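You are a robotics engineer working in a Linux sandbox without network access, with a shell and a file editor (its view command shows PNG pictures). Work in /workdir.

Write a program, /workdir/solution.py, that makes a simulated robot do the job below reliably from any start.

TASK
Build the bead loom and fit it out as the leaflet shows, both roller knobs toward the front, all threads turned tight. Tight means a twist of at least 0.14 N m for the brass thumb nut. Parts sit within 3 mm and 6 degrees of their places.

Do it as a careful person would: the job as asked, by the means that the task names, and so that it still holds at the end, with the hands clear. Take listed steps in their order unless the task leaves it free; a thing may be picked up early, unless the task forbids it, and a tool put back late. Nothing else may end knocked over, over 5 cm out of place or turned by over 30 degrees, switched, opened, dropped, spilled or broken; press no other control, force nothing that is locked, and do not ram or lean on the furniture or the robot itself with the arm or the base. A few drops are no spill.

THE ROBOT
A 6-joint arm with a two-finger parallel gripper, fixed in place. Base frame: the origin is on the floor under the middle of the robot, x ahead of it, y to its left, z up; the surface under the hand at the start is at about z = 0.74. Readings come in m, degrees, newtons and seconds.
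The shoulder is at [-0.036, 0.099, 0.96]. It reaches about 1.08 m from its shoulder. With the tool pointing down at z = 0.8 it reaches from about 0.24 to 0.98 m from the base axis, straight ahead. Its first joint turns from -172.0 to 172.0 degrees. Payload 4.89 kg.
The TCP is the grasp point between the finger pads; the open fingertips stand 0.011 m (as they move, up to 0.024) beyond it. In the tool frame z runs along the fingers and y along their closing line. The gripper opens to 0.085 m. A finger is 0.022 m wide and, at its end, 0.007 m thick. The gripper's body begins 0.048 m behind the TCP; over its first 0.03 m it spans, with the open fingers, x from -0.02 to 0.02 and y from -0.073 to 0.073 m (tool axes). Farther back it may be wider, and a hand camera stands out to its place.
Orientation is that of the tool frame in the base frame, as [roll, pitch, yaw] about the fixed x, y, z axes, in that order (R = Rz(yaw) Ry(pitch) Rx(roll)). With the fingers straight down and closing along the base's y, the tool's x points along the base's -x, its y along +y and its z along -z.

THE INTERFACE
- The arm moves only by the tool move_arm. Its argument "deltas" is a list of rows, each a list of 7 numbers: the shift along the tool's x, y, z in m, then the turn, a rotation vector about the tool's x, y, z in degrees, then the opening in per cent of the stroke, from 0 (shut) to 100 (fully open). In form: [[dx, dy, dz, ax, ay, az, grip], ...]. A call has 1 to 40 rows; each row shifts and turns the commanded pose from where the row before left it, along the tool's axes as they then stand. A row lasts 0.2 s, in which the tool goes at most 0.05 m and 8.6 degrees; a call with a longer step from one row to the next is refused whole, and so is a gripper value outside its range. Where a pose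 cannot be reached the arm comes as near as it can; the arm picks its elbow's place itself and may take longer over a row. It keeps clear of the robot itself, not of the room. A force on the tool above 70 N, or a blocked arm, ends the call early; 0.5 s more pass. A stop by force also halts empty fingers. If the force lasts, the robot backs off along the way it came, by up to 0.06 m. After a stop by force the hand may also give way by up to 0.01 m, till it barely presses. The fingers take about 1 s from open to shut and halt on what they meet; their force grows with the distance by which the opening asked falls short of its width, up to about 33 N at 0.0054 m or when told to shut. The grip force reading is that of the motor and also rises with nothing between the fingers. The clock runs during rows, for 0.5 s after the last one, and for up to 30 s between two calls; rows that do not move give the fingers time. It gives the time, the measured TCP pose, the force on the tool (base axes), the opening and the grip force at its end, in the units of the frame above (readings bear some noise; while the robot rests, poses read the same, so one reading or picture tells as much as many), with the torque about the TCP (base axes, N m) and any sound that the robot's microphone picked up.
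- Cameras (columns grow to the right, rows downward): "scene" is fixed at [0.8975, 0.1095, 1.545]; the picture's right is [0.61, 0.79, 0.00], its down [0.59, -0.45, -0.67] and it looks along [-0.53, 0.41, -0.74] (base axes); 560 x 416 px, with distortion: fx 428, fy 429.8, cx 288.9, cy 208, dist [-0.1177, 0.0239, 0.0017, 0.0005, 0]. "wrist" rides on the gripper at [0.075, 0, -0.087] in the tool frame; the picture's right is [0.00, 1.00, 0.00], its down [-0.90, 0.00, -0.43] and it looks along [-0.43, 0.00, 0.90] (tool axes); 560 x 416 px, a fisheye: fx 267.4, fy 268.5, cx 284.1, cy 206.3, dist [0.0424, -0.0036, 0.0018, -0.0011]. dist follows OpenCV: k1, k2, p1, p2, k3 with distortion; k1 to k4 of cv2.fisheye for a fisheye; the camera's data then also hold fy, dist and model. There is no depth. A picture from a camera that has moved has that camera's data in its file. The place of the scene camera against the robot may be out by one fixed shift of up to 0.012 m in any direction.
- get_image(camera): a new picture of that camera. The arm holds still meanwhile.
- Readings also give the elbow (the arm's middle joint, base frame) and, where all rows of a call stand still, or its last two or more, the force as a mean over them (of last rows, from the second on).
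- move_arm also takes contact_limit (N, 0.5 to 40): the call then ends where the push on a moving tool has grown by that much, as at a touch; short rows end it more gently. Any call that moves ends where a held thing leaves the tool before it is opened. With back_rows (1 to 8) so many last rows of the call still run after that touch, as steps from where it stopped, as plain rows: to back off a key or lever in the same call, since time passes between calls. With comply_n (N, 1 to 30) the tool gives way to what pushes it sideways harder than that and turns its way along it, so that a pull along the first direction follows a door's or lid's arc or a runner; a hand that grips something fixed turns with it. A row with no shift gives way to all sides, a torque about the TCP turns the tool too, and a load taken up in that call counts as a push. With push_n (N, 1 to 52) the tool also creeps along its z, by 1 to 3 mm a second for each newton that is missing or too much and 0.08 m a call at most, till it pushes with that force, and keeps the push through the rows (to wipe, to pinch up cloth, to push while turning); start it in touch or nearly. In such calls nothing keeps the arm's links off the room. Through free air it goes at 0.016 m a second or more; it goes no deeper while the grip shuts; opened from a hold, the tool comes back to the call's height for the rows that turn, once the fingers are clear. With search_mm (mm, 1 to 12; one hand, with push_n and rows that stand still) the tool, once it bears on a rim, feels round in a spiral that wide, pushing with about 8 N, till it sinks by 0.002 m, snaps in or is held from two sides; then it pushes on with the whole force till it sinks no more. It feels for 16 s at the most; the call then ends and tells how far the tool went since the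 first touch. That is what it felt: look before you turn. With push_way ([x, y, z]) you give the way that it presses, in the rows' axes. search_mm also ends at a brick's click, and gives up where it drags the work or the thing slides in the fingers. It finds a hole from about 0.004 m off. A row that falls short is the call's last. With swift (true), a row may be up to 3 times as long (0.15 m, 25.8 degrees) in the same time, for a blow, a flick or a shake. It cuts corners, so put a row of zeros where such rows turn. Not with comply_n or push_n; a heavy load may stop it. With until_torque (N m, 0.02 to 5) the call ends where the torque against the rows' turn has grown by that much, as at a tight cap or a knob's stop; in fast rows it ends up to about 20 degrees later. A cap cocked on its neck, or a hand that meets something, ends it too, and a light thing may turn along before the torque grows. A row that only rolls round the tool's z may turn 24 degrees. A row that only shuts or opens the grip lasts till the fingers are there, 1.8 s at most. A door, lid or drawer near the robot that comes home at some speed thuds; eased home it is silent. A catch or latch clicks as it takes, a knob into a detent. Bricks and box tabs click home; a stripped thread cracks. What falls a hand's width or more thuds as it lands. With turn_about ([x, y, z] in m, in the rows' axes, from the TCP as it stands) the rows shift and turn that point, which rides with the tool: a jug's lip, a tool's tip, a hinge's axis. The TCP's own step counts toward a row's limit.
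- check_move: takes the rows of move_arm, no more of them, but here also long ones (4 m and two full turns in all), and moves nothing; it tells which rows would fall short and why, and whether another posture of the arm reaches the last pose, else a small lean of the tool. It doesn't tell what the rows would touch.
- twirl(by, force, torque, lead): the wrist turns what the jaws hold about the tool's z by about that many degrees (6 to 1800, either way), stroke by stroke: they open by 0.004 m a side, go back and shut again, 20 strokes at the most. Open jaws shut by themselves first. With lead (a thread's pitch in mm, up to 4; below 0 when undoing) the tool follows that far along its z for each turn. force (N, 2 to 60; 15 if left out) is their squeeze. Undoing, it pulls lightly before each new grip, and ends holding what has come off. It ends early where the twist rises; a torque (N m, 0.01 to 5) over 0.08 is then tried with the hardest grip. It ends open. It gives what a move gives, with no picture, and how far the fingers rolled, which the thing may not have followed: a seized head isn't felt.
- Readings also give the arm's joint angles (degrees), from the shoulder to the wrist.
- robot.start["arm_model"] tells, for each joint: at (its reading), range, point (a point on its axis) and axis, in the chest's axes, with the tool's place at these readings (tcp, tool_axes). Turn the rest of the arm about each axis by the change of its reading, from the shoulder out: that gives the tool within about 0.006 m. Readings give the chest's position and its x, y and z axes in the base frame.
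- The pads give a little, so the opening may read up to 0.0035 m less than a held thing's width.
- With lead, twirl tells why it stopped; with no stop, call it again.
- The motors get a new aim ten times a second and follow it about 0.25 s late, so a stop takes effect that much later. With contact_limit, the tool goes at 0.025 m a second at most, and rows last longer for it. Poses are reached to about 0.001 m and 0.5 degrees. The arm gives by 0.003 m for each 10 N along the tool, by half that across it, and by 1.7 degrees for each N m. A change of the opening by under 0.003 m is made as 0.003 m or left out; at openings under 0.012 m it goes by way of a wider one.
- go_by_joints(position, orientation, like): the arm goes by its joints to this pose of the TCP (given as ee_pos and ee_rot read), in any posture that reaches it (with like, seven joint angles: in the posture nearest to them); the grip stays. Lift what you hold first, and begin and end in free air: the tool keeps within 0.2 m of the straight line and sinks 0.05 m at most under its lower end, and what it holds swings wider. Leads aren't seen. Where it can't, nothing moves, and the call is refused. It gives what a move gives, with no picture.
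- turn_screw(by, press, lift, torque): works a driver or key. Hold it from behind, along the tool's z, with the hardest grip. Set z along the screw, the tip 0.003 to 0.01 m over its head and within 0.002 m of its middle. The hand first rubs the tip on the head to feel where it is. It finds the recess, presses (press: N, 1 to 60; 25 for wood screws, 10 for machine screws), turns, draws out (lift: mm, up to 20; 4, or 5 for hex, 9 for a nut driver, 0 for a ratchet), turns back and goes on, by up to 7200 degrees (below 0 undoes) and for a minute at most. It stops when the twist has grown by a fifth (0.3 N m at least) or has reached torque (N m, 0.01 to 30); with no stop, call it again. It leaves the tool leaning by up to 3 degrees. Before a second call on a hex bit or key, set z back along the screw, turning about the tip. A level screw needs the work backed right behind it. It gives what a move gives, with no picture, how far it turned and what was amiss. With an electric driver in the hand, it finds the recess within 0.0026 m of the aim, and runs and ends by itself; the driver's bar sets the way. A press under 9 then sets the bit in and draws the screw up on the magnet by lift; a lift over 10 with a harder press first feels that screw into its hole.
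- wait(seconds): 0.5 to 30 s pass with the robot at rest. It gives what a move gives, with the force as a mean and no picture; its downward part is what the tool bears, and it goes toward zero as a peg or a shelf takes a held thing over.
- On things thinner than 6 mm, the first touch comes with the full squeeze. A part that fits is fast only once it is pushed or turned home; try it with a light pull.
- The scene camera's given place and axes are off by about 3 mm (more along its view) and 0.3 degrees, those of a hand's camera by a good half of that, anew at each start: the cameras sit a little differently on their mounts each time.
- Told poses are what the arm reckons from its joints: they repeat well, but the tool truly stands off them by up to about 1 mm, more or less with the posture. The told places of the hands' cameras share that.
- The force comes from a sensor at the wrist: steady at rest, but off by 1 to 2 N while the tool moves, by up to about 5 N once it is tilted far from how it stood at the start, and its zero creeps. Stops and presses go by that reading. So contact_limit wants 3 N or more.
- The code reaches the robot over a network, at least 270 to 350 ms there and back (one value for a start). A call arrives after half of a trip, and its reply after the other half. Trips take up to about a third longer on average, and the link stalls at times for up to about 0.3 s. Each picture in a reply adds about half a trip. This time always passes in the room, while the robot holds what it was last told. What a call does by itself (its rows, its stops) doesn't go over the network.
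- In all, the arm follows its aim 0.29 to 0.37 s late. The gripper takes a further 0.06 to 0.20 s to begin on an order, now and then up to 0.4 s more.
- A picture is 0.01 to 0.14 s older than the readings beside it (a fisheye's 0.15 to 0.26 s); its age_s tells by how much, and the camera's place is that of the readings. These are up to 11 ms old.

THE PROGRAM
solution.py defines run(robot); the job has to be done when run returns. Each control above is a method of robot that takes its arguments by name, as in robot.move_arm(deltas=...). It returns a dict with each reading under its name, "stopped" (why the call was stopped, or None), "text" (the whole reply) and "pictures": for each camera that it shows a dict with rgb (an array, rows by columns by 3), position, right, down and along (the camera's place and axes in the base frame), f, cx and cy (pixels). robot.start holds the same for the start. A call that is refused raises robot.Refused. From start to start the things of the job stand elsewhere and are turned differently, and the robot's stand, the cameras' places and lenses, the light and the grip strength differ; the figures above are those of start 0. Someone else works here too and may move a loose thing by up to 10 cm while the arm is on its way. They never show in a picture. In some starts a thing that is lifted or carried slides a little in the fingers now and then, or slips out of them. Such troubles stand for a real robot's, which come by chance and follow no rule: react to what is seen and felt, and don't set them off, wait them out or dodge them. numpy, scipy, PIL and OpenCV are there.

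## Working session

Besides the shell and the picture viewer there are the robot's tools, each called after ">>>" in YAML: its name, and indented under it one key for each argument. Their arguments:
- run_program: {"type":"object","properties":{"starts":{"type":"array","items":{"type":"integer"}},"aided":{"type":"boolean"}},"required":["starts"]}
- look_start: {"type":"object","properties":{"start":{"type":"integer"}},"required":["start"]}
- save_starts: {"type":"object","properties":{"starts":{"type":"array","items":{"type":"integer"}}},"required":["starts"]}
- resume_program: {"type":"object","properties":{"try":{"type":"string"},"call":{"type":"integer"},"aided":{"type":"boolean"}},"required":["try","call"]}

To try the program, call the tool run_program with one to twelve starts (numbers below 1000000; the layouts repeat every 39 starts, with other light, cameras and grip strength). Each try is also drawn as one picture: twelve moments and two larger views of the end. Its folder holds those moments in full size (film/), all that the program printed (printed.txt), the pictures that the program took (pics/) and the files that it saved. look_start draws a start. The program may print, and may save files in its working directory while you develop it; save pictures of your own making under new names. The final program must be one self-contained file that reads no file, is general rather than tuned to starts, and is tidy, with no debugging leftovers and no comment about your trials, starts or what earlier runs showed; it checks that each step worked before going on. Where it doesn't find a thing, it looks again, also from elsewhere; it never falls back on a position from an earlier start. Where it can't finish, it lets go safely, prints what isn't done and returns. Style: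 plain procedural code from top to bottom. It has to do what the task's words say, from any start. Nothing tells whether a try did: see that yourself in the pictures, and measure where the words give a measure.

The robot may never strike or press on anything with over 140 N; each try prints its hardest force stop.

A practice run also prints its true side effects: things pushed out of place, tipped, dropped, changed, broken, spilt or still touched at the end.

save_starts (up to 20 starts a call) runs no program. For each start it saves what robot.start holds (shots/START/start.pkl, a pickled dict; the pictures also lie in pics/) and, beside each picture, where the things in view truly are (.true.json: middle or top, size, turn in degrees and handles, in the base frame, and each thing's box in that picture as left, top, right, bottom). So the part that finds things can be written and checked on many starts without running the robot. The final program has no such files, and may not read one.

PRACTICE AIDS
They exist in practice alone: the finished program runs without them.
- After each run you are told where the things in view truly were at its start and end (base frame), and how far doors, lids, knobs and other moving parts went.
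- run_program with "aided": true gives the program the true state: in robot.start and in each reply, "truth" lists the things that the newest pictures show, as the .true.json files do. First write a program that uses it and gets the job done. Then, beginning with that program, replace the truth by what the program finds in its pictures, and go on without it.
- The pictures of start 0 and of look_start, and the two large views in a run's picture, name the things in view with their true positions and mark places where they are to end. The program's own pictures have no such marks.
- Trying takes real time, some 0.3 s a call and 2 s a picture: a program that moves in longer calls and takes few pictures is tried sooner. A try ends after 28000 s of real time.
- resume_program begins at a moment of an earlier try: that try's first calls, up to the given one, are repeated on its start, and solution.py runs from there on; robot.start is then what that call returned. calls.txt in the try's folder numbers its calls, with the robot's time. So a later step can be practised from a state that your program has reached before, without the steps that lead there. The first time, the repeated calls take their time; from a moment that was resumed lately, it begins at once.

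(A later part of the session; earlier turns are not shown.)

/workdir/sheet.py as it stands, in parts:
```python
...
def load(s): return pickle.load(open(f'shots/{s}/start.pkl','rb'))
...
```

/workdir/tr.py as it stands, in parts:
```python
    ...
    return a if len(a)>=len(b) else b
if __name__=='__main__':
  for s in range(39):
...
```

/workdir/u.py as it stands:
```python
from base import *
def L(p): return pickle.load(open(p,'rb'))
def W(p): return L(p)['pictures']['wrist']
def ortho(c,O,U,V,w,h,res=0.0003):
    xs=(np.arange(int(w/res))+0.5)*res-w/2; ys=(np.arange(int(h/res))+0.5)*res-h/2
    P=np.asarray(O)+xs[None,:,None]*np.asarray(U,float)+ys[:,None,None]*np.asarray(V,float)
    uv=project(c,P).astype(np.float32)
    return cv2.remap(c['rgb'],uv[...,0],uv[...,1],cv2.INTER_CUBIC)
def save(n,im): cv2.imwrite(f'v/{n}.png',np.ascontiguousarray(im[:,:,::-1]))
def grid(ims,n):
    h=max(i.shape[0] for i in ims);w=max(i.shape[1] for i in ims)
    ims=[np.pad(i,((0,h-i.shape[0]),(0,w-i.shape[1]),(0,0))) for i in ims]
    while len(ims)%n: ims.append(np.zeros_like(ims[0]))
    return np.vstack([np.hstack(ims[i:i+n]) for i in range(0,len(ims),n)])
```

View /workdir/v/a.png

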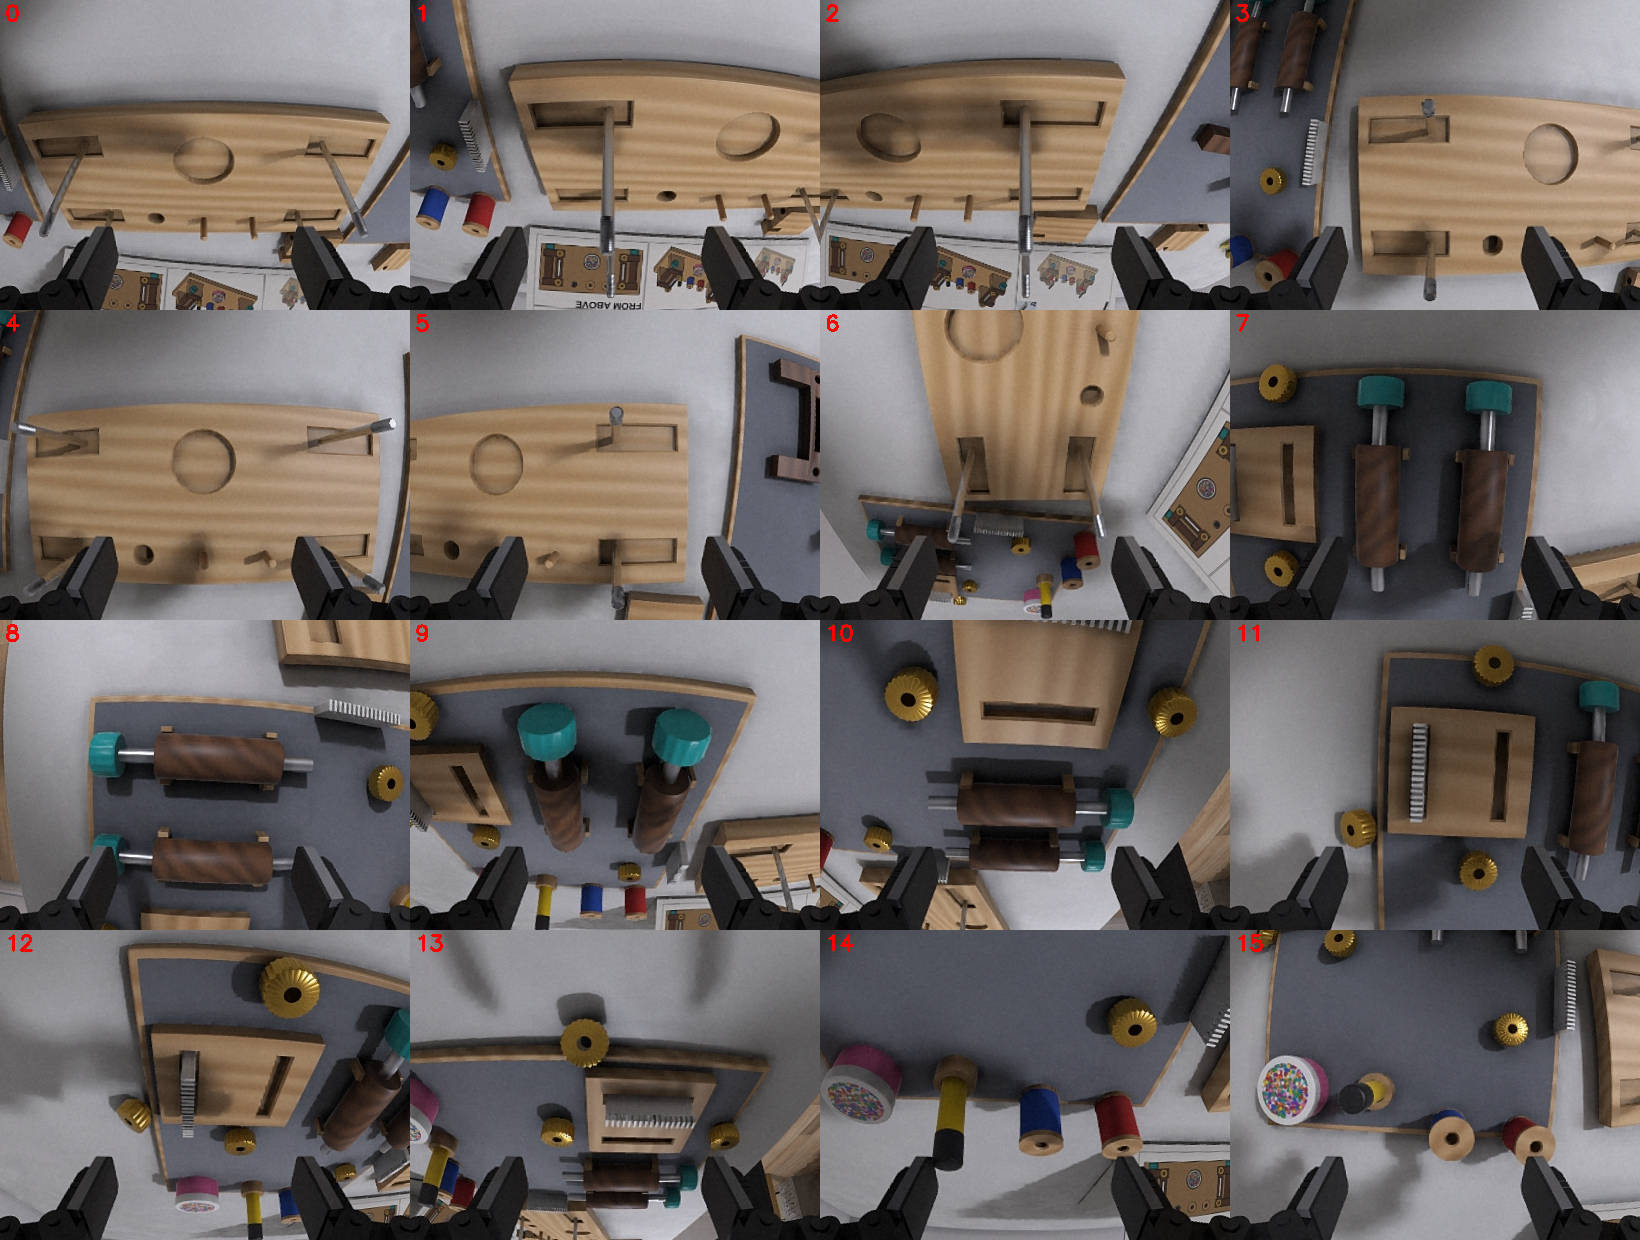

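View /workdir/v/b.png

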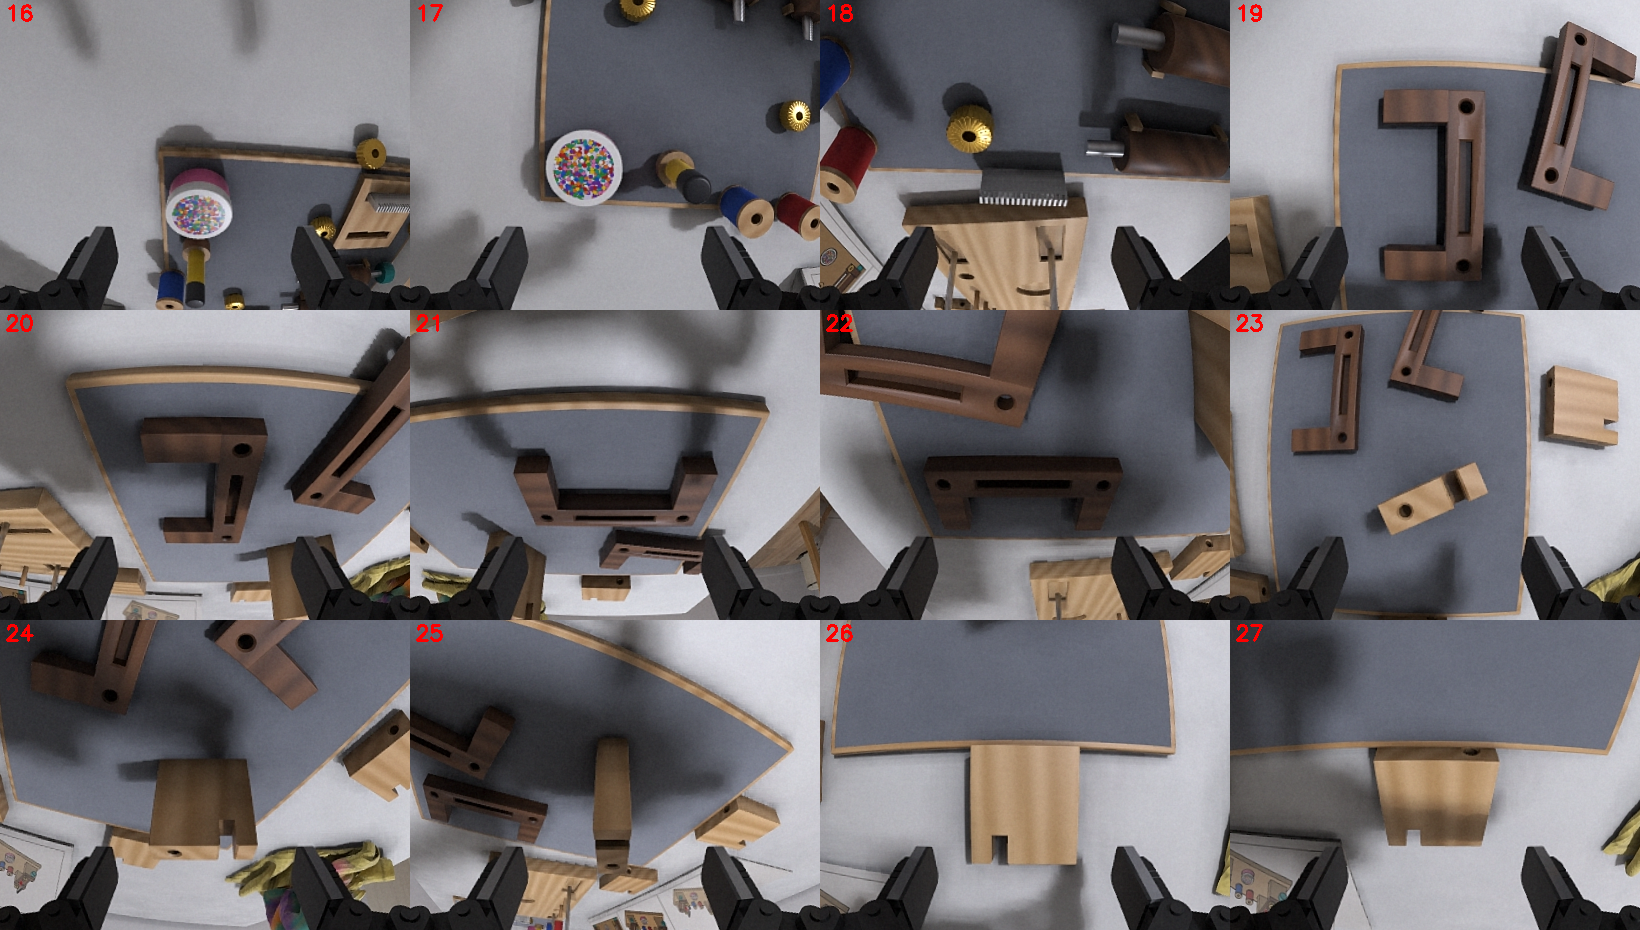

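```bash
cd /workdir; cat >> u.py <<'E'
def ruled(c,O,U,V,w,h,res,step=0.01,gain=1.0):
    im=np.clip(ortho(c,O,U,V,w,h,res)*gain,0,255).astype(np.uint8)
    H,Wd=im.shape[:2]
    for k in range(-30,31):
        x=int(round((k*step+w/2)/res)); y=int(round((k*step+h/2)/res))
        if 0<=x<Wd:
            im[::4,x]=(0,255,255); cv2.putText(im,str(int(round(k*step*1000))),(x+1,10),0,0.35,(255,0,0),1)
        if 0<=y<H:
            im[y,::4]=(0,255,255); cv2.putText(im,str(int(round(-k*step*1000))),(1,y-1),0,0.35,(255,0,0),1)
    return im
def rz(a): return Rot.from_euler('z',a,degrees=True).as_matrix()
E
python3 -c "
from u import *
V=lambda k:W(f'runs/005_start0/v{k}.pkl')
R=rz(5);O=np.array([0.328,0.529,0.76])
a=ruled(V(4),O,R[:,0],-R[:,1],0.31,0.15,0.0003)
b=ruled(V(0),O+R@[0,-0.042,0.03],R[:,0],[0,0,-1],0.31,0.12,0.0003)
R=rz(-1);c=ruled(V(19),[0.082,0.442,0.76],R[:,0],-R[:,1],0.07,0.12,0.00024,gain=1.6)
d=ruled(V(26),[0.016,0.663,0.758],R[:,0],-R[:,1],0.07,0.08,0.0002)
R=rz(-156);e=ruled(V(23),[-0.002,0.525,0.811],R[:,0],-R[:,1],0.07,0.04,0.0002)
R=rz(-3);f=ruled(V(8),[0.539,0.43,0.76],R[:,1],R[:,0],0.13,0.05,0.0002,gain=1.3)
save('a',grid([grid([a,b],1)[:900],grid([grid([c,grid([d,e[:150]],1)[:550]],2)[:560],f],1)],2)[:,:1750])"
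```

```text
(no output)
```

View /workdir/v/a.png

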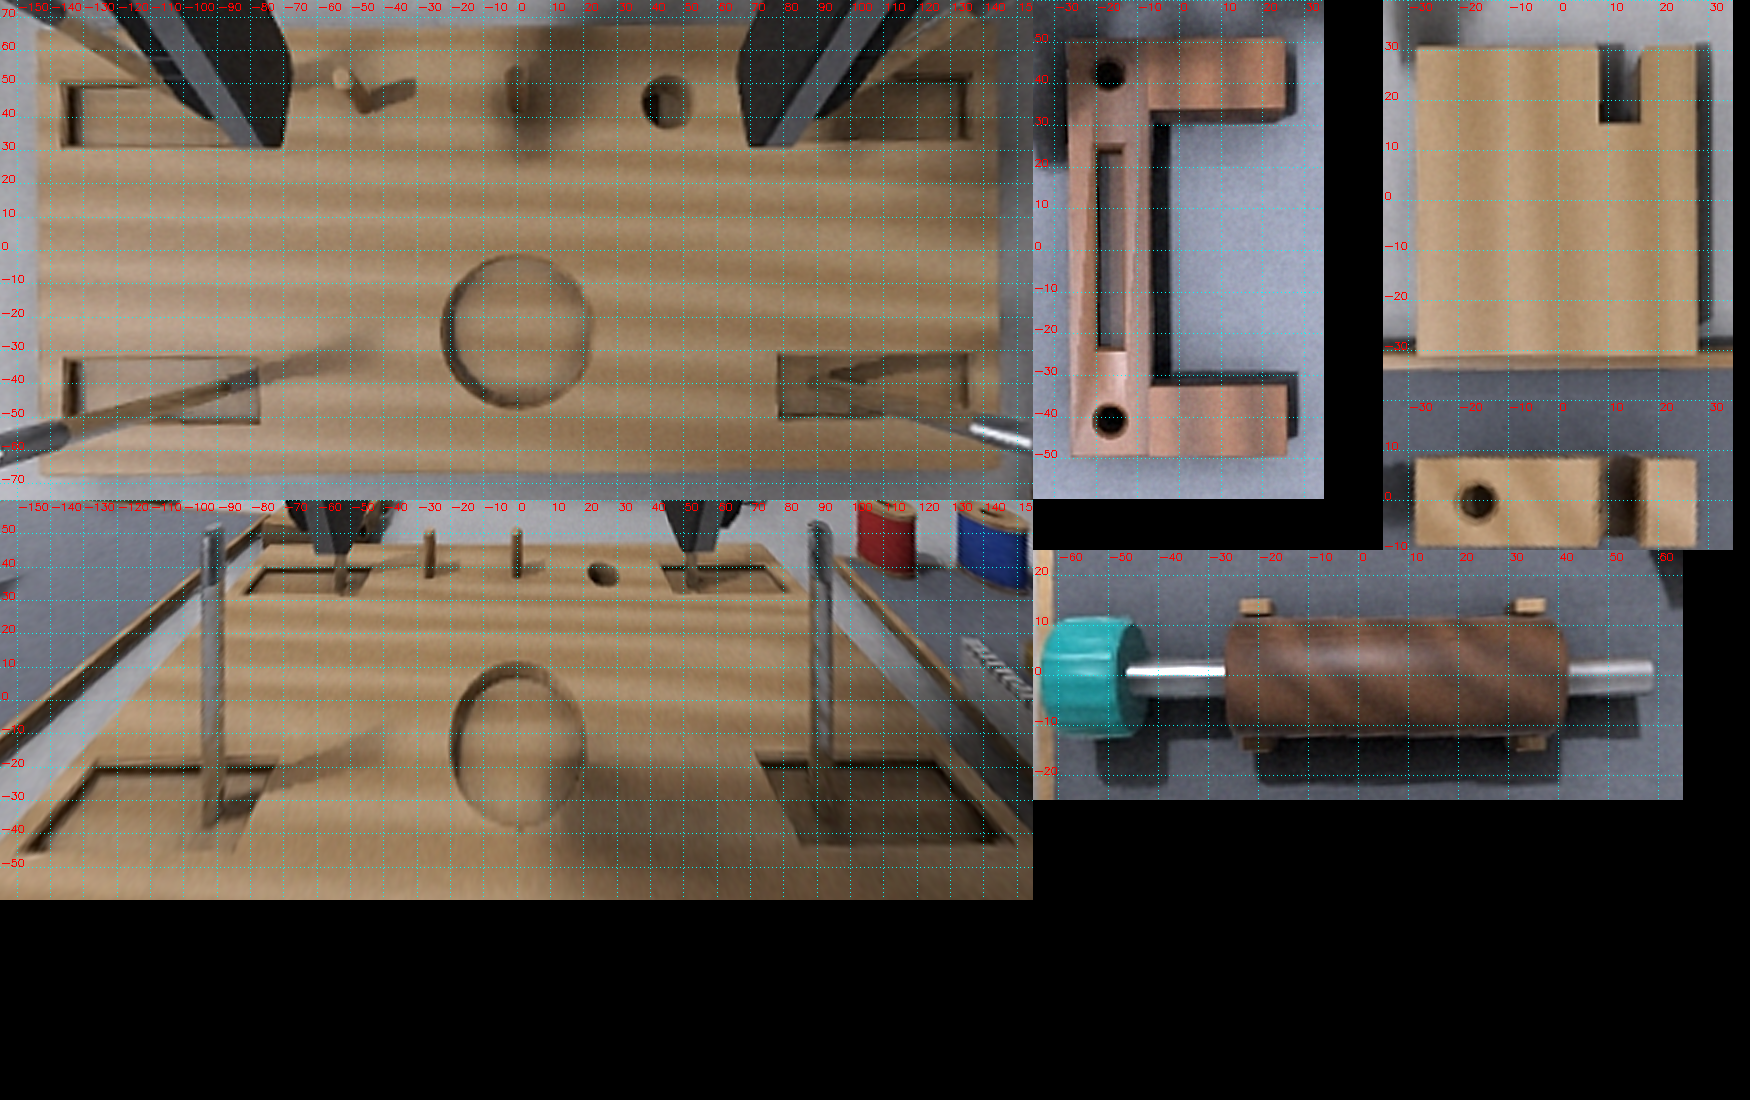

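```bash
cd /workdir; mkdir -p src; cat > src/geo.py <<'E'
import itertools
from types import SimpleNamespace as Record

import cv2
import numpy as np
from scipy.spatial.transform import Rotation

MM = 0.001
X, Y, Z = np.eye(3)


# ---------------------------------------------------------------- poses (4 x 4 matrices)

def unit(v):
    v = np.asarray(v, float)
    return v / (np.linalg.norm(v, axis=-1, keepdims=True) + 1e-12)


def pose(place=(0, 0, 0), axes=np.eye(3)):
    T = np.eye(4)
    T[:3, :3], T[:3, 3] = axes, place
    return T


def shift(x=0.0, y=0.0, z=0.0):
    return pose((x, y, z))


def turn(axis, degrees):
    return pose(axes=Rotation.from_rotvec(unit(axis) * np.radians(degrees)).as_matrix())


def inverse(T):
    return pose(-T[:3, :3].T @ T[:3, 3], T[:3, :3].T)


def carry(T, points):
    return points @ T[:3, :3].T + T[:3, 3]


def nudged(T, step):
    """T shifted by step[:3] and turned about its own origin by step[3:], in outer axes."""
    return pose(T[:3, 3] + step[:3], Rotation.from_rotvec(step[3:]).as_matrix() @ T[:3, :3])


def difference(A, B):
    """The step with which nudged() takes A to B."""
    return np.r_[B[:3, 3] - A[:3, 3], Rotation.from_matrix(B[:3, :3] @ A[:3, :3].T).as_rotvec()]


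def distance(A, B):
    return np.linalg.norm(A[:3, 3] - B[:3, 3])


def angle(a, b):
    return np.degrees(np.arccos(np.clip(unit(a) @ unit(b), -1, 1)))


def bearing(v):
    return np.degrees(np.arctan2(v[1], v[0]))


# ---------------------------------------------------------------- solid models

def block(colour, size, at=(0, 0, 0)):
    return Record(round=False, colour=colour, half=np.array(size) * MM / 2, at=np.array(at) * MM)


def drum(colour, width, length, at=(0, 0, 0)):
    return Record(round=True, colour=colour, half=np.array([width, width, length]) * MM / 2,
                  at=np.array(at) * MM)


def depth_outside(piece, points):
    """Signed distance of points from a block or drum."""
    d = points - piece.at
    if piece.round:
        q = np.stack([np.hypot(d[..., 0], d[..., 1]), np.abs(d[..., 2])], -1) - piece.half[1:]
    else:
        q = np.abs(d) - piece.half
    return np.linalg.norm(np.maximum(q, 0), axis=-1) + np.minimum(q.max(-1), 0)


def clearance(shape, points):
    """Signed distance of points, given in the shape's axes, from its material."""
    d = np.min([depth_outside(p, points) for p in shape.solids], 0)
    for cut in shape.cuts:
        d = np.maximum(d, -depth_outside(cut, points))
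    return d


def spread(half, spacing):
    n = max(1, round(2 * half / spacing))
    return (np.arange(n) + 0.5) * 2 / n - 1


def circle(radius, spacing):
    a = np.pi * spread(max(np.pi * radius, 6 * spacing), spacing)
    return np.stack([np.cos(a), np.sin(a), 0 * a], -1)


def piece_edges(piece, spacing):
    """Rows of (point in units of the half sizes, one face's normal, the other's)."""
    if piece.round:
        return [(r + s * Z, r, s * Z) for s in (-1, 1) for r in circle(piece.half[0], spacing)]
    rows = []
    for k, s, t in itertools.product(range(3), (-1, 1), (-1, 1)):
        along, a, b = np.roll(np.eye(3), -k, 0)
        rows += [(u * along + s * a + t * b, s * a, t * b) for u in spread(piece.half[k], spacing)]
    return rows


def piece_faces(piece, spacing):
    """Rows of (point in units of the half sizes, normal)."""
    rows = []
    for k, s in itertools.product((2,) if piece.round else range(3), (-1, 1)):
        normal, a, b = np.roll(np.eye(3), -k, 0)
        rows += [(s * normal + u * a + v * b, s * normal)
                 for u in spread(piece.half @ a, spacing) for v in spread(piece.half @ b, spacing)
                 if not piece.round or np.hypot(u, v) < 0.9]
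    if piece.round:
        rows += [(r + u * Z, r) for u in spread(piece.half[2], spacing)
                 for r in circle(piece.half[0], spacing)]
    return rows


def model(solids, cuts=(), spacing=2.5):
    """A shape of solids less cuts, with sample points on its edges and faces."""
    shape = Record(solids=solids, cuts=list(cuts), spacing=spacing * MM)
    edges, faces, colours, src = [], [], [], []
    for number, piece in enumerate(shape.solids + shape.cuts):
        at, a, b = np.array(piece_edges(piece, shape.spacing)).transpose(1, 0, 2)
        points = piece.at + piece.half * at
        filled = sum(clearance(shape, points + 0.1 * MM * (s * a + t * b)) < 0
                     for s in (-1, 1) for t in (-1, 1))
        keep = (filled == 1) | (filled == 2) & (piece.half[2] < 0.1 * MM)
        edges.append(np.hstack([points, np.cross(a, b)])[keep])
        src.append(np.c_[at, np.full(len(at), number)][keep])
    for piece in solids:
        at, normals = np.array(piece_faces(piece, 1.6 * shape.spacing)).transpose(1, 0, 2)
        points = piece.at + piece.half * at
        keep = (clearance(shape, points + 0.03 * MM * normals) > 0) \
            & (clearance(shape, points - 0.03 * MM * normals) < 0)
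        faces.append(np.hstack([points, normals])[keep])
        colours += [piece.colour] * keep.sum()
    shape.edges, shape.tangents = np.hsplit(np.vstack(edges), 2)
    shape.faces, shape.normals = np.hsplit(np.vstack(faces), 2)
    shape.colours = np.array(colours)
    shape.src = np.vstack(src)
    shape.points = np.vstack([shape.edges, shape.faces])
    shape.radius = np.linalg.norm(shape.points, axis=1).max()
    return shape


def passage(piece, starts, ways):
    """Where rays enter and leave a block or drum, as lengths along them."""
    d = starts - piece.at
    ways = np.where(np.abs(ways) < 1e-9, 1e-9, ways)
    a, b = (-piece.half - d) / ways, (piece.half - d) / ways
    enter, leave = np.minimum(a, b).max(-1), np.maximum(a, b).min(-1)
    if piece.round:
        flat = ways[:, 0] ** 2 + ways[:, 1] ** 2
        middle = -(d[:, 0] * ways[:, 0] + d[:, 1] * ways[:, 1]) / flat
        room = middle ** 2 - (d[:, 0] ** 2 + d[:, 1] ** 2 - piece.half[0] ** 2) / flat
        half = np.sqrt(np.maximum(room, 0))
        enter, leave = np.maximum(enter, middle - half), np.minimum(leave, middle + half)
    return np.maximum(enter, 0), leave


def screened(shape, points, eye):
    """Which points the shape hides from the eye (all in the shape's axes)."""
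    ways = unit(eye - points)
    hollows = [passage(cut, points, ways) for cut in shape.cuts]
    hidden = np.zeros(len(points), bool)
    for piece in shape.solids:
        enter, leave = passage(piece, points, ways)
        length = leave - enter
        for a, b in hollows:
            length = length - np.maximum(np.minimum(leave, b) - np.maximum(enter, a), 0)
        hidden |= length > 0.15 * MM
    return hidden


def outline(shape, eye, with_src=False):
    """Points and directions of the edges and round flanks that the eye sees."""
    points, tangents, src = [shape.edges], [shape.tangents], [shape.src]
    for number, piece in enumerate(shape.solids):
        way = (eye - piece.at) * [1, 1, 0]
        if not piece.round or piece.half[2] < MM or np.linalg.norm(way) < 1.5 * piece.half[0]:
            continue
        c = piece.half[0] / np.linalg.norm(way)
        along = spread(piece.half[2], shape.spacing)[:, None] * Z
        for side in (-1, 1):
            out = c * unit(way) + side * np.sqrt(1 - c * c) * unit([-way[1], way[0], 0])
            points.append(piece.at + piece.half * (along + out))
            tangents.append(0 * along + Z)
            src.append(np.c_[along + out, np.full(len(along), number)])
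    points, tangents = np.vstack(points), np.vstack(tangents)
    seen = ~screened(shape, points, eye)
    if with_src:
        return points[seen], tangents[seen], np.vstack(src)[seen]
    return points[seen], tangents[seen]
E
cat > src/kit.py <<'E'


# ---------------------------------------------------------------- the kit (sizes in mm)

PINE, WALNUT, FELT, PLAIN, BRASS, RED, BLUE, TEAL, PINK, ANY = range(10)
CORNERS = list(itertools.product((-1, 1), (1, -1)))

SHAPES = {
    "bed": model([block(PINE, (292, 136, 14), (0, 0, -7))]
                 + [drum(ANY, 6, 94, (90 * x, 42 * y, 41)) for x, y in CORNERS]
                 + [drum(PINE, 6, 24, (x, 46, 12)) for x in (-46, 0)],
                 [drum(ANY, 47.5, 6, (0, -25, -3)), drum(ANY, 16, 12, (46, 46, -6))], 4),
    "cheek": model([block(PINE, (57, 18, 63))],
                   [drum(ANY, 7.5, 63, (-16.5, 0, 0)), block(ANY, (8, 18, 15.5), (12.5, 0, 23.75))]),
    "bridge": model([block(WALNUT, (53, 102, 12))],
                    [block(ANY, (34, 66, 12), (9.5, 0, 0)), block(ANY, (7, 49, 9), (-17, 0, 1.5))]
                    + [drum(ANY, 8, 12, (-17, 42 * y, 0)) for y in (-1, 1)]),
    "roller": model([drum(WALNUT, 24, 64), drum(ANY, 7, 104), drum(TEAL, 24, 14, (0, 0, -59))]),
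    "comb": model([block(PLAIN, (6, 48, 22))], spacing=2),
    "tin": model([drum(PINK, 44, 19, (0, 0, -3.5)), drum(PLAIN, 46, 7, (0, 0, 9.5)),
                  drum(ANY, 37, 0.1, (0, 0, 13.05))]),
    "needle case": model([drum(BRASS, 14, 44, (0, 0, -8)), drum(ANY, 15, 16, (0, 0, 22))], spacing=2),
    "nut": model([drum(BRASS, 22, 10), drum(BRASS, 18, 14)], [drum(ANY, 6, 14)], 2),
}
for spool, thread in (("red spool", RED), ("blue spool", BLUE)):
    SHAPES[spool] = model([drum(thread, 24, 30)] + [drum(PINE, 26, 3, (0, 0, z)) for z in (-16.5, 16.5)],
                          [drum(ANY, 7.5, 36)], 2)
SHAPES["bed"] = model([block(PINE, (292, 136, 8), (0, 0, -10))] + SHAPES["bed"].solids, SHAPES["bed"].cuts, 4)
E
cat > src/cam.py <<'E'


# ---------------------------------------------------------------- cameras

def project(view, points):
    """Pixel places of points given in the base frame."""
    q = (points - view.pose[:3, 3]) @ view.pose[:3, :3]
    x, y, z = q[..., 0], q[..., 1], q[..., 2]
    k = view.dist
    r = np.hypot(x, y) + 1e-12
    t = np.arctan2(r, z)
    s = t * t
    scale = t * (1 + s * (k[0] + s * (k[1] + s * (k[2] + s * k[3])))) / r
    return np.stack([x * scale, y * scale], -1) * view.focus + view.centre


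def sample(image, pixels):
    """Bilinear values of an image at an array of pixel places."""
    grid = pixels.reshape(len(pixels), -1, 2).astype(np.float32)
    values = cv2.remap(image, grid, None, cv2.INTER_LINEAR, borderMode=cv2.BORDER_REPLICATE)
    return values.reshape(pixels.shape[:-1] + image.shape[2:])
E
cat > dev.py <<'E'
import pickle,sys,time,glob,json
for _f in ('geo','kit','cam'): exec(open(f'/workdir/src/{_f}.py').read())
np.set_printoptions(precision=3,suppress=True,linewidth=170)
from u import save,grid,L,W
def mkview(c):
    A=np.array([c['right'],c['down'],c['along']]).T
    told=pose(c['position'],Rotation.from_matrix(A).as_matrix())
    v=Record(told=told,pose=told,dist=c['dist'],focus=np.array([c['f'],c['fy']]),centre=np.array([c['cx'],c['cy']]),rgb=c['rgb'])
    v.img=cv2.GaussianBlur(c['rgb'].astype(np.float32),(0,0),0.7)
    return v
def draw(v,items,s=3,crop=True,gain=1.0):
    im=cv2.resize(np.clip(v.rgb*gain,0,255).astype(np.uint8),None,fx=s,fy=s,interpolation=cv2.INTER_CUBIC);al=[]
    for sh,T in items:
        P,_=outline(sh,carry(inverse(T),v.pose[:3,3]));uv=(project(v,carry(T,P))+0.5)*s-0.5;al.append(uv)
        for u in uv: cv2.circle(im,(int(round(u[0])),int(round(u[1]))),0 if s<3 else 1,(0,255,0),-1)
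    if crop:
        a=np.vstack(al);lo=np.maximum(a.min(0)-8*s,0).astype(int);hi=(a.max(0)+8*s).astype(int);im=im[lo[1]:hi[1],lo[0]:hi[0]]
    return im
E
python3 - <<'E'
import re
s=open('/workdir/src/kit.py').read()
a=s.index('    "bed": model(');b=s.index('    "cheek"')
s=s[:a]+'''    "bed": model([block(PINE, (292, 136, 14), (0, 0, -7))]
                 + [drum(ANY, 6, 88, (90 * x, 42 * y, 44)) for x, y in CORNERS]
                 + [drum(PINE, 6, 24, (x, 46, 12)) for x in (-46, 0)],
                 [block(ANY, (58, 19, 6), (107 * x, 42 * y, -3)) for x, y in CORNERS]
                 + [drum(ANY, 47.5, 6, (0, -25, -3)), drum(ANY, 16, 12, (46, 46, -6))], 4),
'''+s[b:]
s=s[:s.index('SHAPES["bed"] = ')]
open('/workdir/src/kit.py','w').write(s)
E
cat > meas.py <<'E'
from dev import *
import copy
def matches(v,P,Tn,reach):
    uv=project(v,P);t=project(v,P+1e-4*Tn)-uv;ok=np.linalg.norm(t,axis=1)>0.02
    t=unit(t);n=np.c_[-t[:,1],t[:,0]]
    st=np.arange(-reach-1,reach+1.01,0.5)
    pr=sum(sample(v.img,uv[:,None]+st[None,:,None]*n[:,None]+k*t[:,None]) for k in(-1,0,1))/3
    g=np.linalg.norm(pr[:,2:]-pr[:,:-2],axis=-1)/(pr.mean((1,2))[:,None]+20);st=st[1:-1]
    pk=(g[:,1:-1]>=g[:,:-2])&(g[:,1:-1]>g[:,2:])
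    sc=pk*np.minimum(g[:,1:-1],0.3)*np.exp(-0.5*(st[1:-1]/(0.6*reach))**2)
    i=sc.argmax(1)+1;r=np.arange(len(P));a,b,c=g[r,i-1],g[r,i],g[r,i+1]
    off=st[i]+0.25*(a-c)/np.minimum(a-2*b+c,-1e-9)
    w=np.clip((b-0.04)/0.12,0,1)*ok*(sc.max(1)>0)
    free=(uv[:,0]>40)&(uv[:,0]<520)&(uv[:,1]>5)&((uv[:,1]<240)|((uv[:,1]<350)&(abs(uv[:,0]-284)<80)))
    J=np.stack([((project(v,P+1e-5*e)-uv)*n).sum(1)/1e-5 for e in np.eye(3)],1)
    return np.where(w>0,off,0),w*free,J
def bundle(items,views,C,params={},its=(5,4,3,3,2,2,1.5,1.5,1.5)):
    # items: [name,T,view ids]; params: name->(builder,dict of values, free names)
    for reach in its:
        pn=[(k,p) for k,(f,d,fr) in params.items() for p in fr] if reach<=3 else []
        vid=sorted({i for it in items for i in it[2]})
        N=6+6*len(items)+len(pn)+3*len(vid);H=np.zeros((N,N));g=np.zeros(N);res=[]
        for v in views.values(): v.pose=pose(getattr(v,'d',np.zeros(3)))@v.told@C
        for k,(f,d,fr) in params.items(): SHAPES[k]=f(**d)
        for j,(nm,T,ids) in enumerate(items):
            sh=SHAPES[nm];ds={}
            for q,(k,p) in enumerate(pn):
                if k==nm:
                    f,d,_=params[k];s2=f(**{**d,p:d[p]+0.01})
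                    ds[q]=(np.array([b.at-a.at for a,b in zip(sh.solids+sh.cuts,s2.solids+s2.cuts)])/0.01,np.array([b.half-a.half for a,b in zip(sh.solids+sh.cuts,s2.solids+s2.cuts)])/0.01)
            for i in ids:
                v=views[i];P,Tn,src=outline(sh,carry(inverse(T),v.pose[:3,3]),True);P=carry(T,P)
                off,w,J=matches(v,P,Tn@T[:3,:3].T,reach);w=w/(1+(off/(0.3*reach))**2)
                A=np.zeros((len(P),N));R=v.pose[:3,:3]
                A[:,:3]=-J@R;A[:,3:6]=-np.cross(P-v.pose[:3,3],J)@R
                A[:,6+6*j:9+6*j]=J;A[:,9+6*j:12+6*j]=np.cross(P-T[:3,3],J)
                for q,(da,dh) in ds.items():
                    ix=src[:,3].astype(int);A[:,6+6*len(items)+q]=(((da[ix]+dh[ix]*src[:,:3])@T[:3,:3].T)*J).sum(1)
                o=N-3*len(vid)+3*vid.index(i);A[:,o:o+3]=-J
                H+=A.T@(A*w[:,None]);g+=A.T@(w*off);res+=list(off[w>0.3])
        pri=np.r_[[1/0.003**2]*3,[1/0.004**2]*3,[1e4,1e4,1e4,100,100,100]*len(items),[0.3]*len(pn),[1/0.00015**2]*(3*len(vid))]
        cur=np.r_[difference(np.eye(4),C),np.zeros(6*len(items)+len(pn)),np.concatenate([getattr(views[i],'d',np.zeros(3)) for i in vid])]
        x=np.linalg.solve(H+np.diag(pri),g-pri*cur)
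        C=C@nudged(np.eye(4),x[:6])
        for j,it in enumerate(items): it[1]=nudged(it[1],x[6+6*j:12+6*j])
        for q,(k,p) in enumerate(pn): params[k][1][p]+=x[6+6*len(items)+q]
        for q,i in enumerate(vid): views[i].d=getattr(views[i],'d',np.zeros(3))+x[N-3*len(vid)+3*q:][:3]
    print('med res',np.median(np.abs(res)),'C',difference(np.eye(4),C)*[1e3,1e3,1e3,57.3,57.3,57.3])
    print('view shifts rms',np.std([views[i].d for i in vid],0)*1e3)
    for v in views.values(): v.pose=pose(getattr(v,'d',np.zeros(3)))@v.told@C
    return C
def bed(h,rx,ry,rd,rh,pd,ph,p0,p1,py,kx,kl,kw,ky,td,ty,nd,nx,ny):
    return model([block(PINE,(292,136,h),(0,0,-h/2))]+[drum(ANY,rd,rh,(rx*x,ry*y,rh/2)) for x,y in CORNERS]+[drum(PINE,pd,ph,(x,py,ph/2)) for x in(p0,p1)],
      [block(ANY,(kl,kw,6),(kx*x,ky*y,-3)) for x,y in CORNERS]+[drum(ANY,td,6,(0,ty,-3)),drum(ANY,nd,12,(nx,ny,-6))],4)
def cheek(hd,hx,sw,sx,sd): return model([block(PINE,(57,18,63))],[drum(ANY,hd,63,(hx,0,0)),block(ANY,(sw,18,sd),(sx,0,31.5-sd/2))])
def bridge(ul,uw,sw,sl,sx,hd,hx,hy): return model([block(WALNUT,(53,102,12))],[block(ANY,(ul,uw,12),(26.5-ul/2,0,0)),block(ANY,(sw,sl,9),(sx,0,1.5))]+[drum(ANY,hd,12,(hx,hy*y,0)) for y in(-1,1)])
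def roller(d,l,ad,a1,kd,k0,k1): return model([drum(WALNUT,d,l),drum(ANY,ad,a1-k1,(0,0,(a1+k1)/2)),drum(TEAL,kd,k1-k0,(0,0,(k0+k1)/2))])
def tin(d,ld,lh,wd): return model([drum(PINK,d,26-lh,(0,0,-lh/2)),drum(PLAIN,ld,lh,(0,0,13-lh/2)),drum(ANY,wd,0.1,(0,0,13.05))])
def needle(d,cd,ch): return model([drum(BRASS,d,60-ch,(0,0,-ch/2)),drum(ANY,cd,ch,(0,0,30-ch/2))],spacing=2)
def spool(d,fd,fh,hd): return model([drum(RED,d,36-2*fh)]+[drum(PINE,fd,fh,(0,0,z*(18-fh/2))) for z in(-1,1)],[drum(ANY,hd,36)],2)
def nut(d,h,hd): return model([drum(BRASS,d,h)],[drum(ANY,hd,h)],2)
def tray(l,w,e): return model([block(PINE,(l,w,8)),block(FELT,(l-2*e,w-2*e,0.1),(0,0,4.05))],spacing=6)
def holder(l,w,h,sx,sw,sl): return model([block(PINE,(l,w,h))],[block(ANY,(sw,sl,6),(sx*x,0,h/2-3)) for x in(-1,1)])
if __name__=='__main__':
    V={k:mkview(W(f'runs/005_start0/v{k}.pkl')) for k in range(28)}
    for k in range(9): V[100+k]=mkview(W(f'runs/004_start0/top{k}.pkl'))
    P=lambda f,**d:(f,d,list(d))
    params={'bed':P(bed,h=14,rx=90,ry=42,rd=6,rh=88,pd=6,ph=24,p0=-46,p1=0,py=46,kx=107,kl=58,kw=19,ky=42,td=47.5,ty=-25,nd=16,nx=46,ny=46),
     'cheek':P(cheek,hd=7.5,hx=-16.5,sw=8,sx=12.5,sd=15.5),'bridge':P(bridge,ul=34,uw=66,sw=7,sl=49,sx=-17,hd=8,hx=-17,hy=42),
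     'roller':P(roller,d=24,l=64,ad=7,a1=52,kd=24,k0=-66,k1=-52),'tin':P(tin,d=44,ld=46,lh=7,wd=37),'needle case':P(needle,d=14,cd=15,ch=16),'red spool':P(spool,d=24,fd=26,fh=3,hd=7.5),'nut':P(nut,d=22,h=12,hd=6)}
    A=lambda x,y,z,yaw=0:shift(x,y,z)@turn(Z,yaw)
    items=[['bed',A(.328,.529,.754,5),[0,1,2,3,4,5,6,100,101,102,108,18]],['cheek',A(-.002,.525,.7795,-156),[23,24,25,106,107,19]],['cheek',A(.016,.663,.749,-1)@turn(X,-90),[26,27,23,107]],
      ['bridge',A(.082,.442,.754,-1),[19,20,21,22,23,106]],['roller',A(.539,.43,.76,-3)@turn(X,-90)@shift(z=.007),[7,8,9,103]],['roller',A(.596,.427,.76,-3)@turn(X,-90)@shift(z=.007),[7,8,9,10,11,103,104]],
      ['tin',A(.697,.582,.761),[14,15,16,17,104]],['needle case',A(.639,.585,.778),[14,15,17,104,105]],['red spool',A(.54,.616,.766),[14,15,18,105,103]],['red spool',A(.59,.61,.766),[14,15,17,105,103,104]],['nut',A(.665,.478,.755),[7,10,11,12,13,104]],['comb',A(.511,.519,.759,-4),[8,15,18,103,105,3]]]
    C=bundle(items,V,np.eye(4),params,(7,6,5,4,4,3,3,3,2,2,2,1.5,1.5,1.5))
    for k,(f,d,_) in params.items(): print(k,{a:round(float(b),2) for a,b in d.items()})
    for nm,T,_ in items: print(nm,T[:3,3]*1e3,bearing(T[:3,0]).round(1),angle(T[:3,2],Z).round(1))
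    pickle.dump((C,items),open('fit0.pkl','wb'))
    D=lambda j,i,s=3,g=1.2:draw(V[i],[(SHAPES[items[j][0]],items[j][1])],s,gain=g)
    save('a',grid([grid([D(0,1),D(3,20,3,2)],2)[:640,:1700],grid([D(6,14,4),D(7,14,3),D(8,14,4),D(10,10,5),D(11,18,4)],5)[:,:1700]],1))
E
time python3 meas.py
```

```text
med res 0.21986867487430573 C [-0.3828 -0.4988 -1.7842 -0.006   0.1578 -0.012 ]
view shifts rms [0.1258 0.1008 0.0712]
bed {'h': 19.16, 'rx': 92.07, 'ry': 42.04, 'rd': 5.54, 'rh': 84.64, 'pd': 5.73, 'ph': 23.28, 'p0': -45.88, 'p1': 0.29, 'py': 44.18, 'kx': 107.98, 'kl': 58.68, 'kw': 20.36, 'ky': 42.08, 'td': 47.23, 'ty': -24.91, 'nd': 16.13, 'nx': 46.25, 'ny': 44.35}
cheek {'hd': 7.06, 'hx': -15.38, 'sw': 8.61, 'sx': 13.15, 'sd': 15.74}
bridge {'ul': 33.3, 'uw': 67.59, 'sw': 6.46, 'sl': 50.54, 'sx': -16.74, 'hd': 7.56, 'hx': -16.93, 'hy': 42.22}
roller {'d': 23.89, 'l': 63.89, 'ad': 7.2, 'a1': 51.29, 'kd': 23.12, 'k0': -66.21, 'k1': -52.3}
tin {'d': 43.13, 'ld': 45.06, 'lh': 8.26, 'wd': 35.69}
needle case {'d': 14.09, 'cd': 14.28, 'ch': 15.05}
red spool {'d': 24.71, 'fd': 25.56, 'fh': 3.18, 'hd': 7.83}
nut {'d': 21.26, 'h': 10.04, 'hd': 6.41}
bed [328.1087 528.6444 759.2385] 5.5 0.2
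cheek [ -1.8356 525.3795 779.268 ] -156.2 0.1
cheek [ 15.7291 662.6442 748.3798] -0.8 90.4
bridge [ 81.8227 441.9721 753.8298] -0.8 0.4
roller [539.1044 437.0666 759.6273] -2.8 89.9
roller [596.045  434.2931 759.7034] -2.9 89.9
tin [696.7834 581.6191 760.7433] 0.4 0.3
needle case [638.8286 584.6891 776.5988] 0.1 0.7
red spool [539.2248 615.6012 765.7642] 0.0 0.8
red spool [590.0372 610.1711 765.8861] 0.0 0.9
nut [664.7435 478.0062 756.419 ] 0.1 1.5
comb [510.3879 518.6406 758.7717] -3.6 0.6
real	0m13.754s
user	0m19.619s
sys	0m0.315s
```

View /workdir/v/a.png

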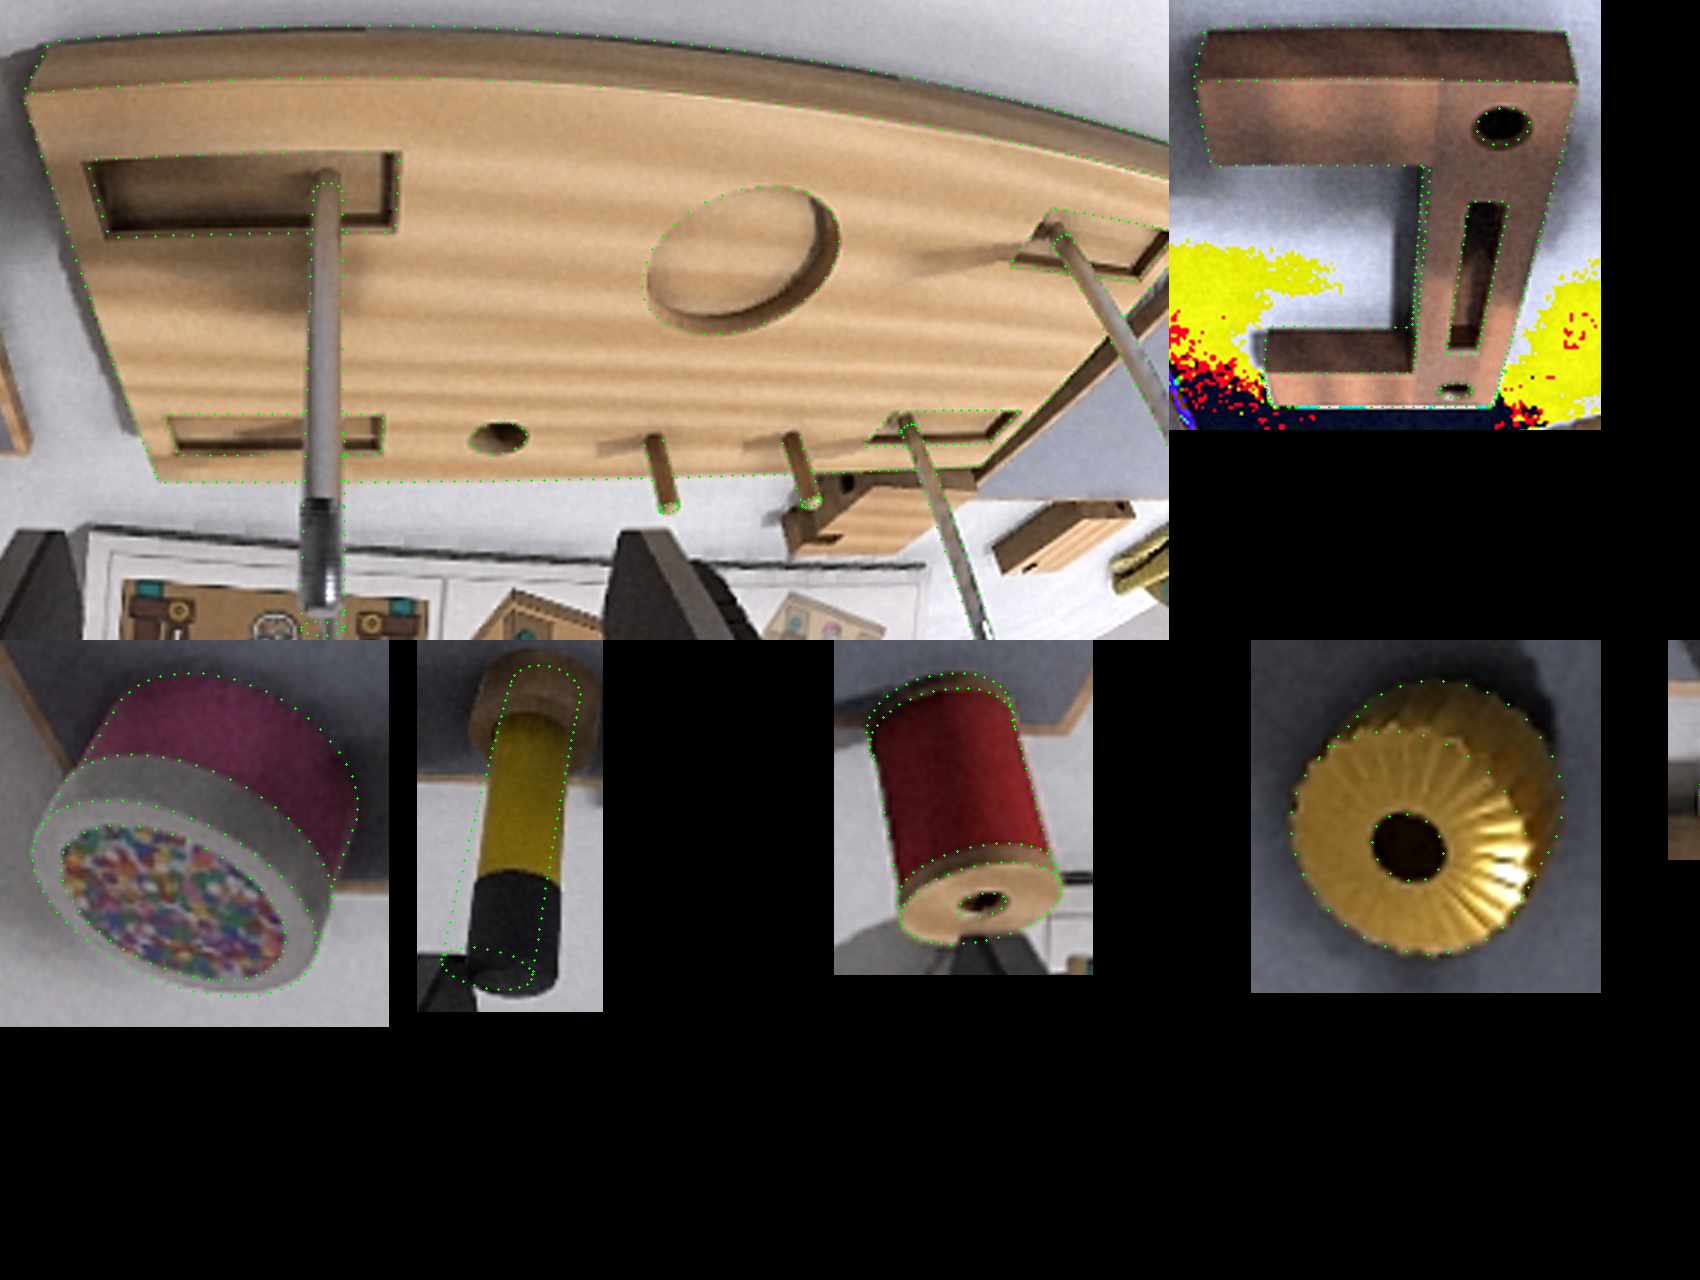

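```bash
cd /workdir; cat > t1.py <<'E'
from dev import *
from u import ruled,rz
C,items=pickle.load(open('fit0.pkl','rb'))
def cam(k):
    c=dict(W(f'runs/005_start0/v{k}.pkl') if k<100 else W(f'runs/004_start0/top{k-100}.pkl'));T=mkview(c).told@C
    c['position']=T[:3,3];c['right'],c['down'],c['along']=T[:3,:3].T;return c
def face(k,P,w,h,res,g=1.3,step=0.005):
    c=cam(k);d=unit(np.array(P)-c['position']);r=unit(np.cross(d,Z));return ruled(c,P,r,np.cross(d,r),w,h,res,step,g)
n=[0.7365,0.457,0.751]
a=[face(k,n,0.036,0.036,0.00012,1.5,0.05) for k in(11,12,13,104)]+[face(10,[.665,.478,.755],0.036,0.036,0.00012,1.3,0.05)]
B=items[0][1];R=B[:3,:3]
b=[ruled(cam(1),carry(B,np.array([.092,-.042,.07])),R[:,0],-Z,0.02,0.04,0.00012,0.005,1.2),ruled(cam(1),carry(B,np.array([.092,-.042,0])),R[:,0],-Z,0.02,0.04,0.00012,0.005,1.2)]
R=rz(-3.6);b+=[ruled(cam(18),carry(items[11][1],np.array([.003,0,0])),R[:,1],-Z,0.056,0.04,0.00012,0.01,1.6)]
R=rz(-3);b+=[ruled(cam(11),[.678,.423,.76],R[:,0],-R[:,1],0.09,0.09,0.00027,0.01,1.3)]
b+=[ruled(cam(17),[.639,.585,.76],R[:,0],-R[:,1],0.04,0.04,0.00015,0.01,1.3)]
save('a',np.vstack([np.hstack(a),np.pad(np.hstack([np.pad(i,((0,340-i.shape[0]),(0,0),(0,0))) for i in b]),((0,0),(0,200),(0,0)))[:,:1500]]))
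E
python3 t1.py
```

```text
Traceback (most recent call last):
  File "/workdir/t1.py", line 16, in <module>
    save('a',np.vstack([np.hstack(a),np.pad(np.hstack([np.pad(i,((0,340-i.shape[0]),(0,0),(0,0))) for i in b]),((0,0),(0,200),(0,0)))[:,:1500]]))
             ~~~~~~~~~^^^^^^^^^^^^^^^^^^^^^^^^^^^^^^^^^^^^^^^^^^^^^^^^^^^^^^^^^^^^^^^^^^^^^^^^^^^^^^^^^^^^^^^^^^^^^^^^^^^^^^^^^^^^^^^^^^^^^^^^^^
ValueError: all the input array dimensions except for the concatenation axis must match exactly, but along dimension 1, the array at index 0 has size 1495 and the array at index 1 has size 1500
```

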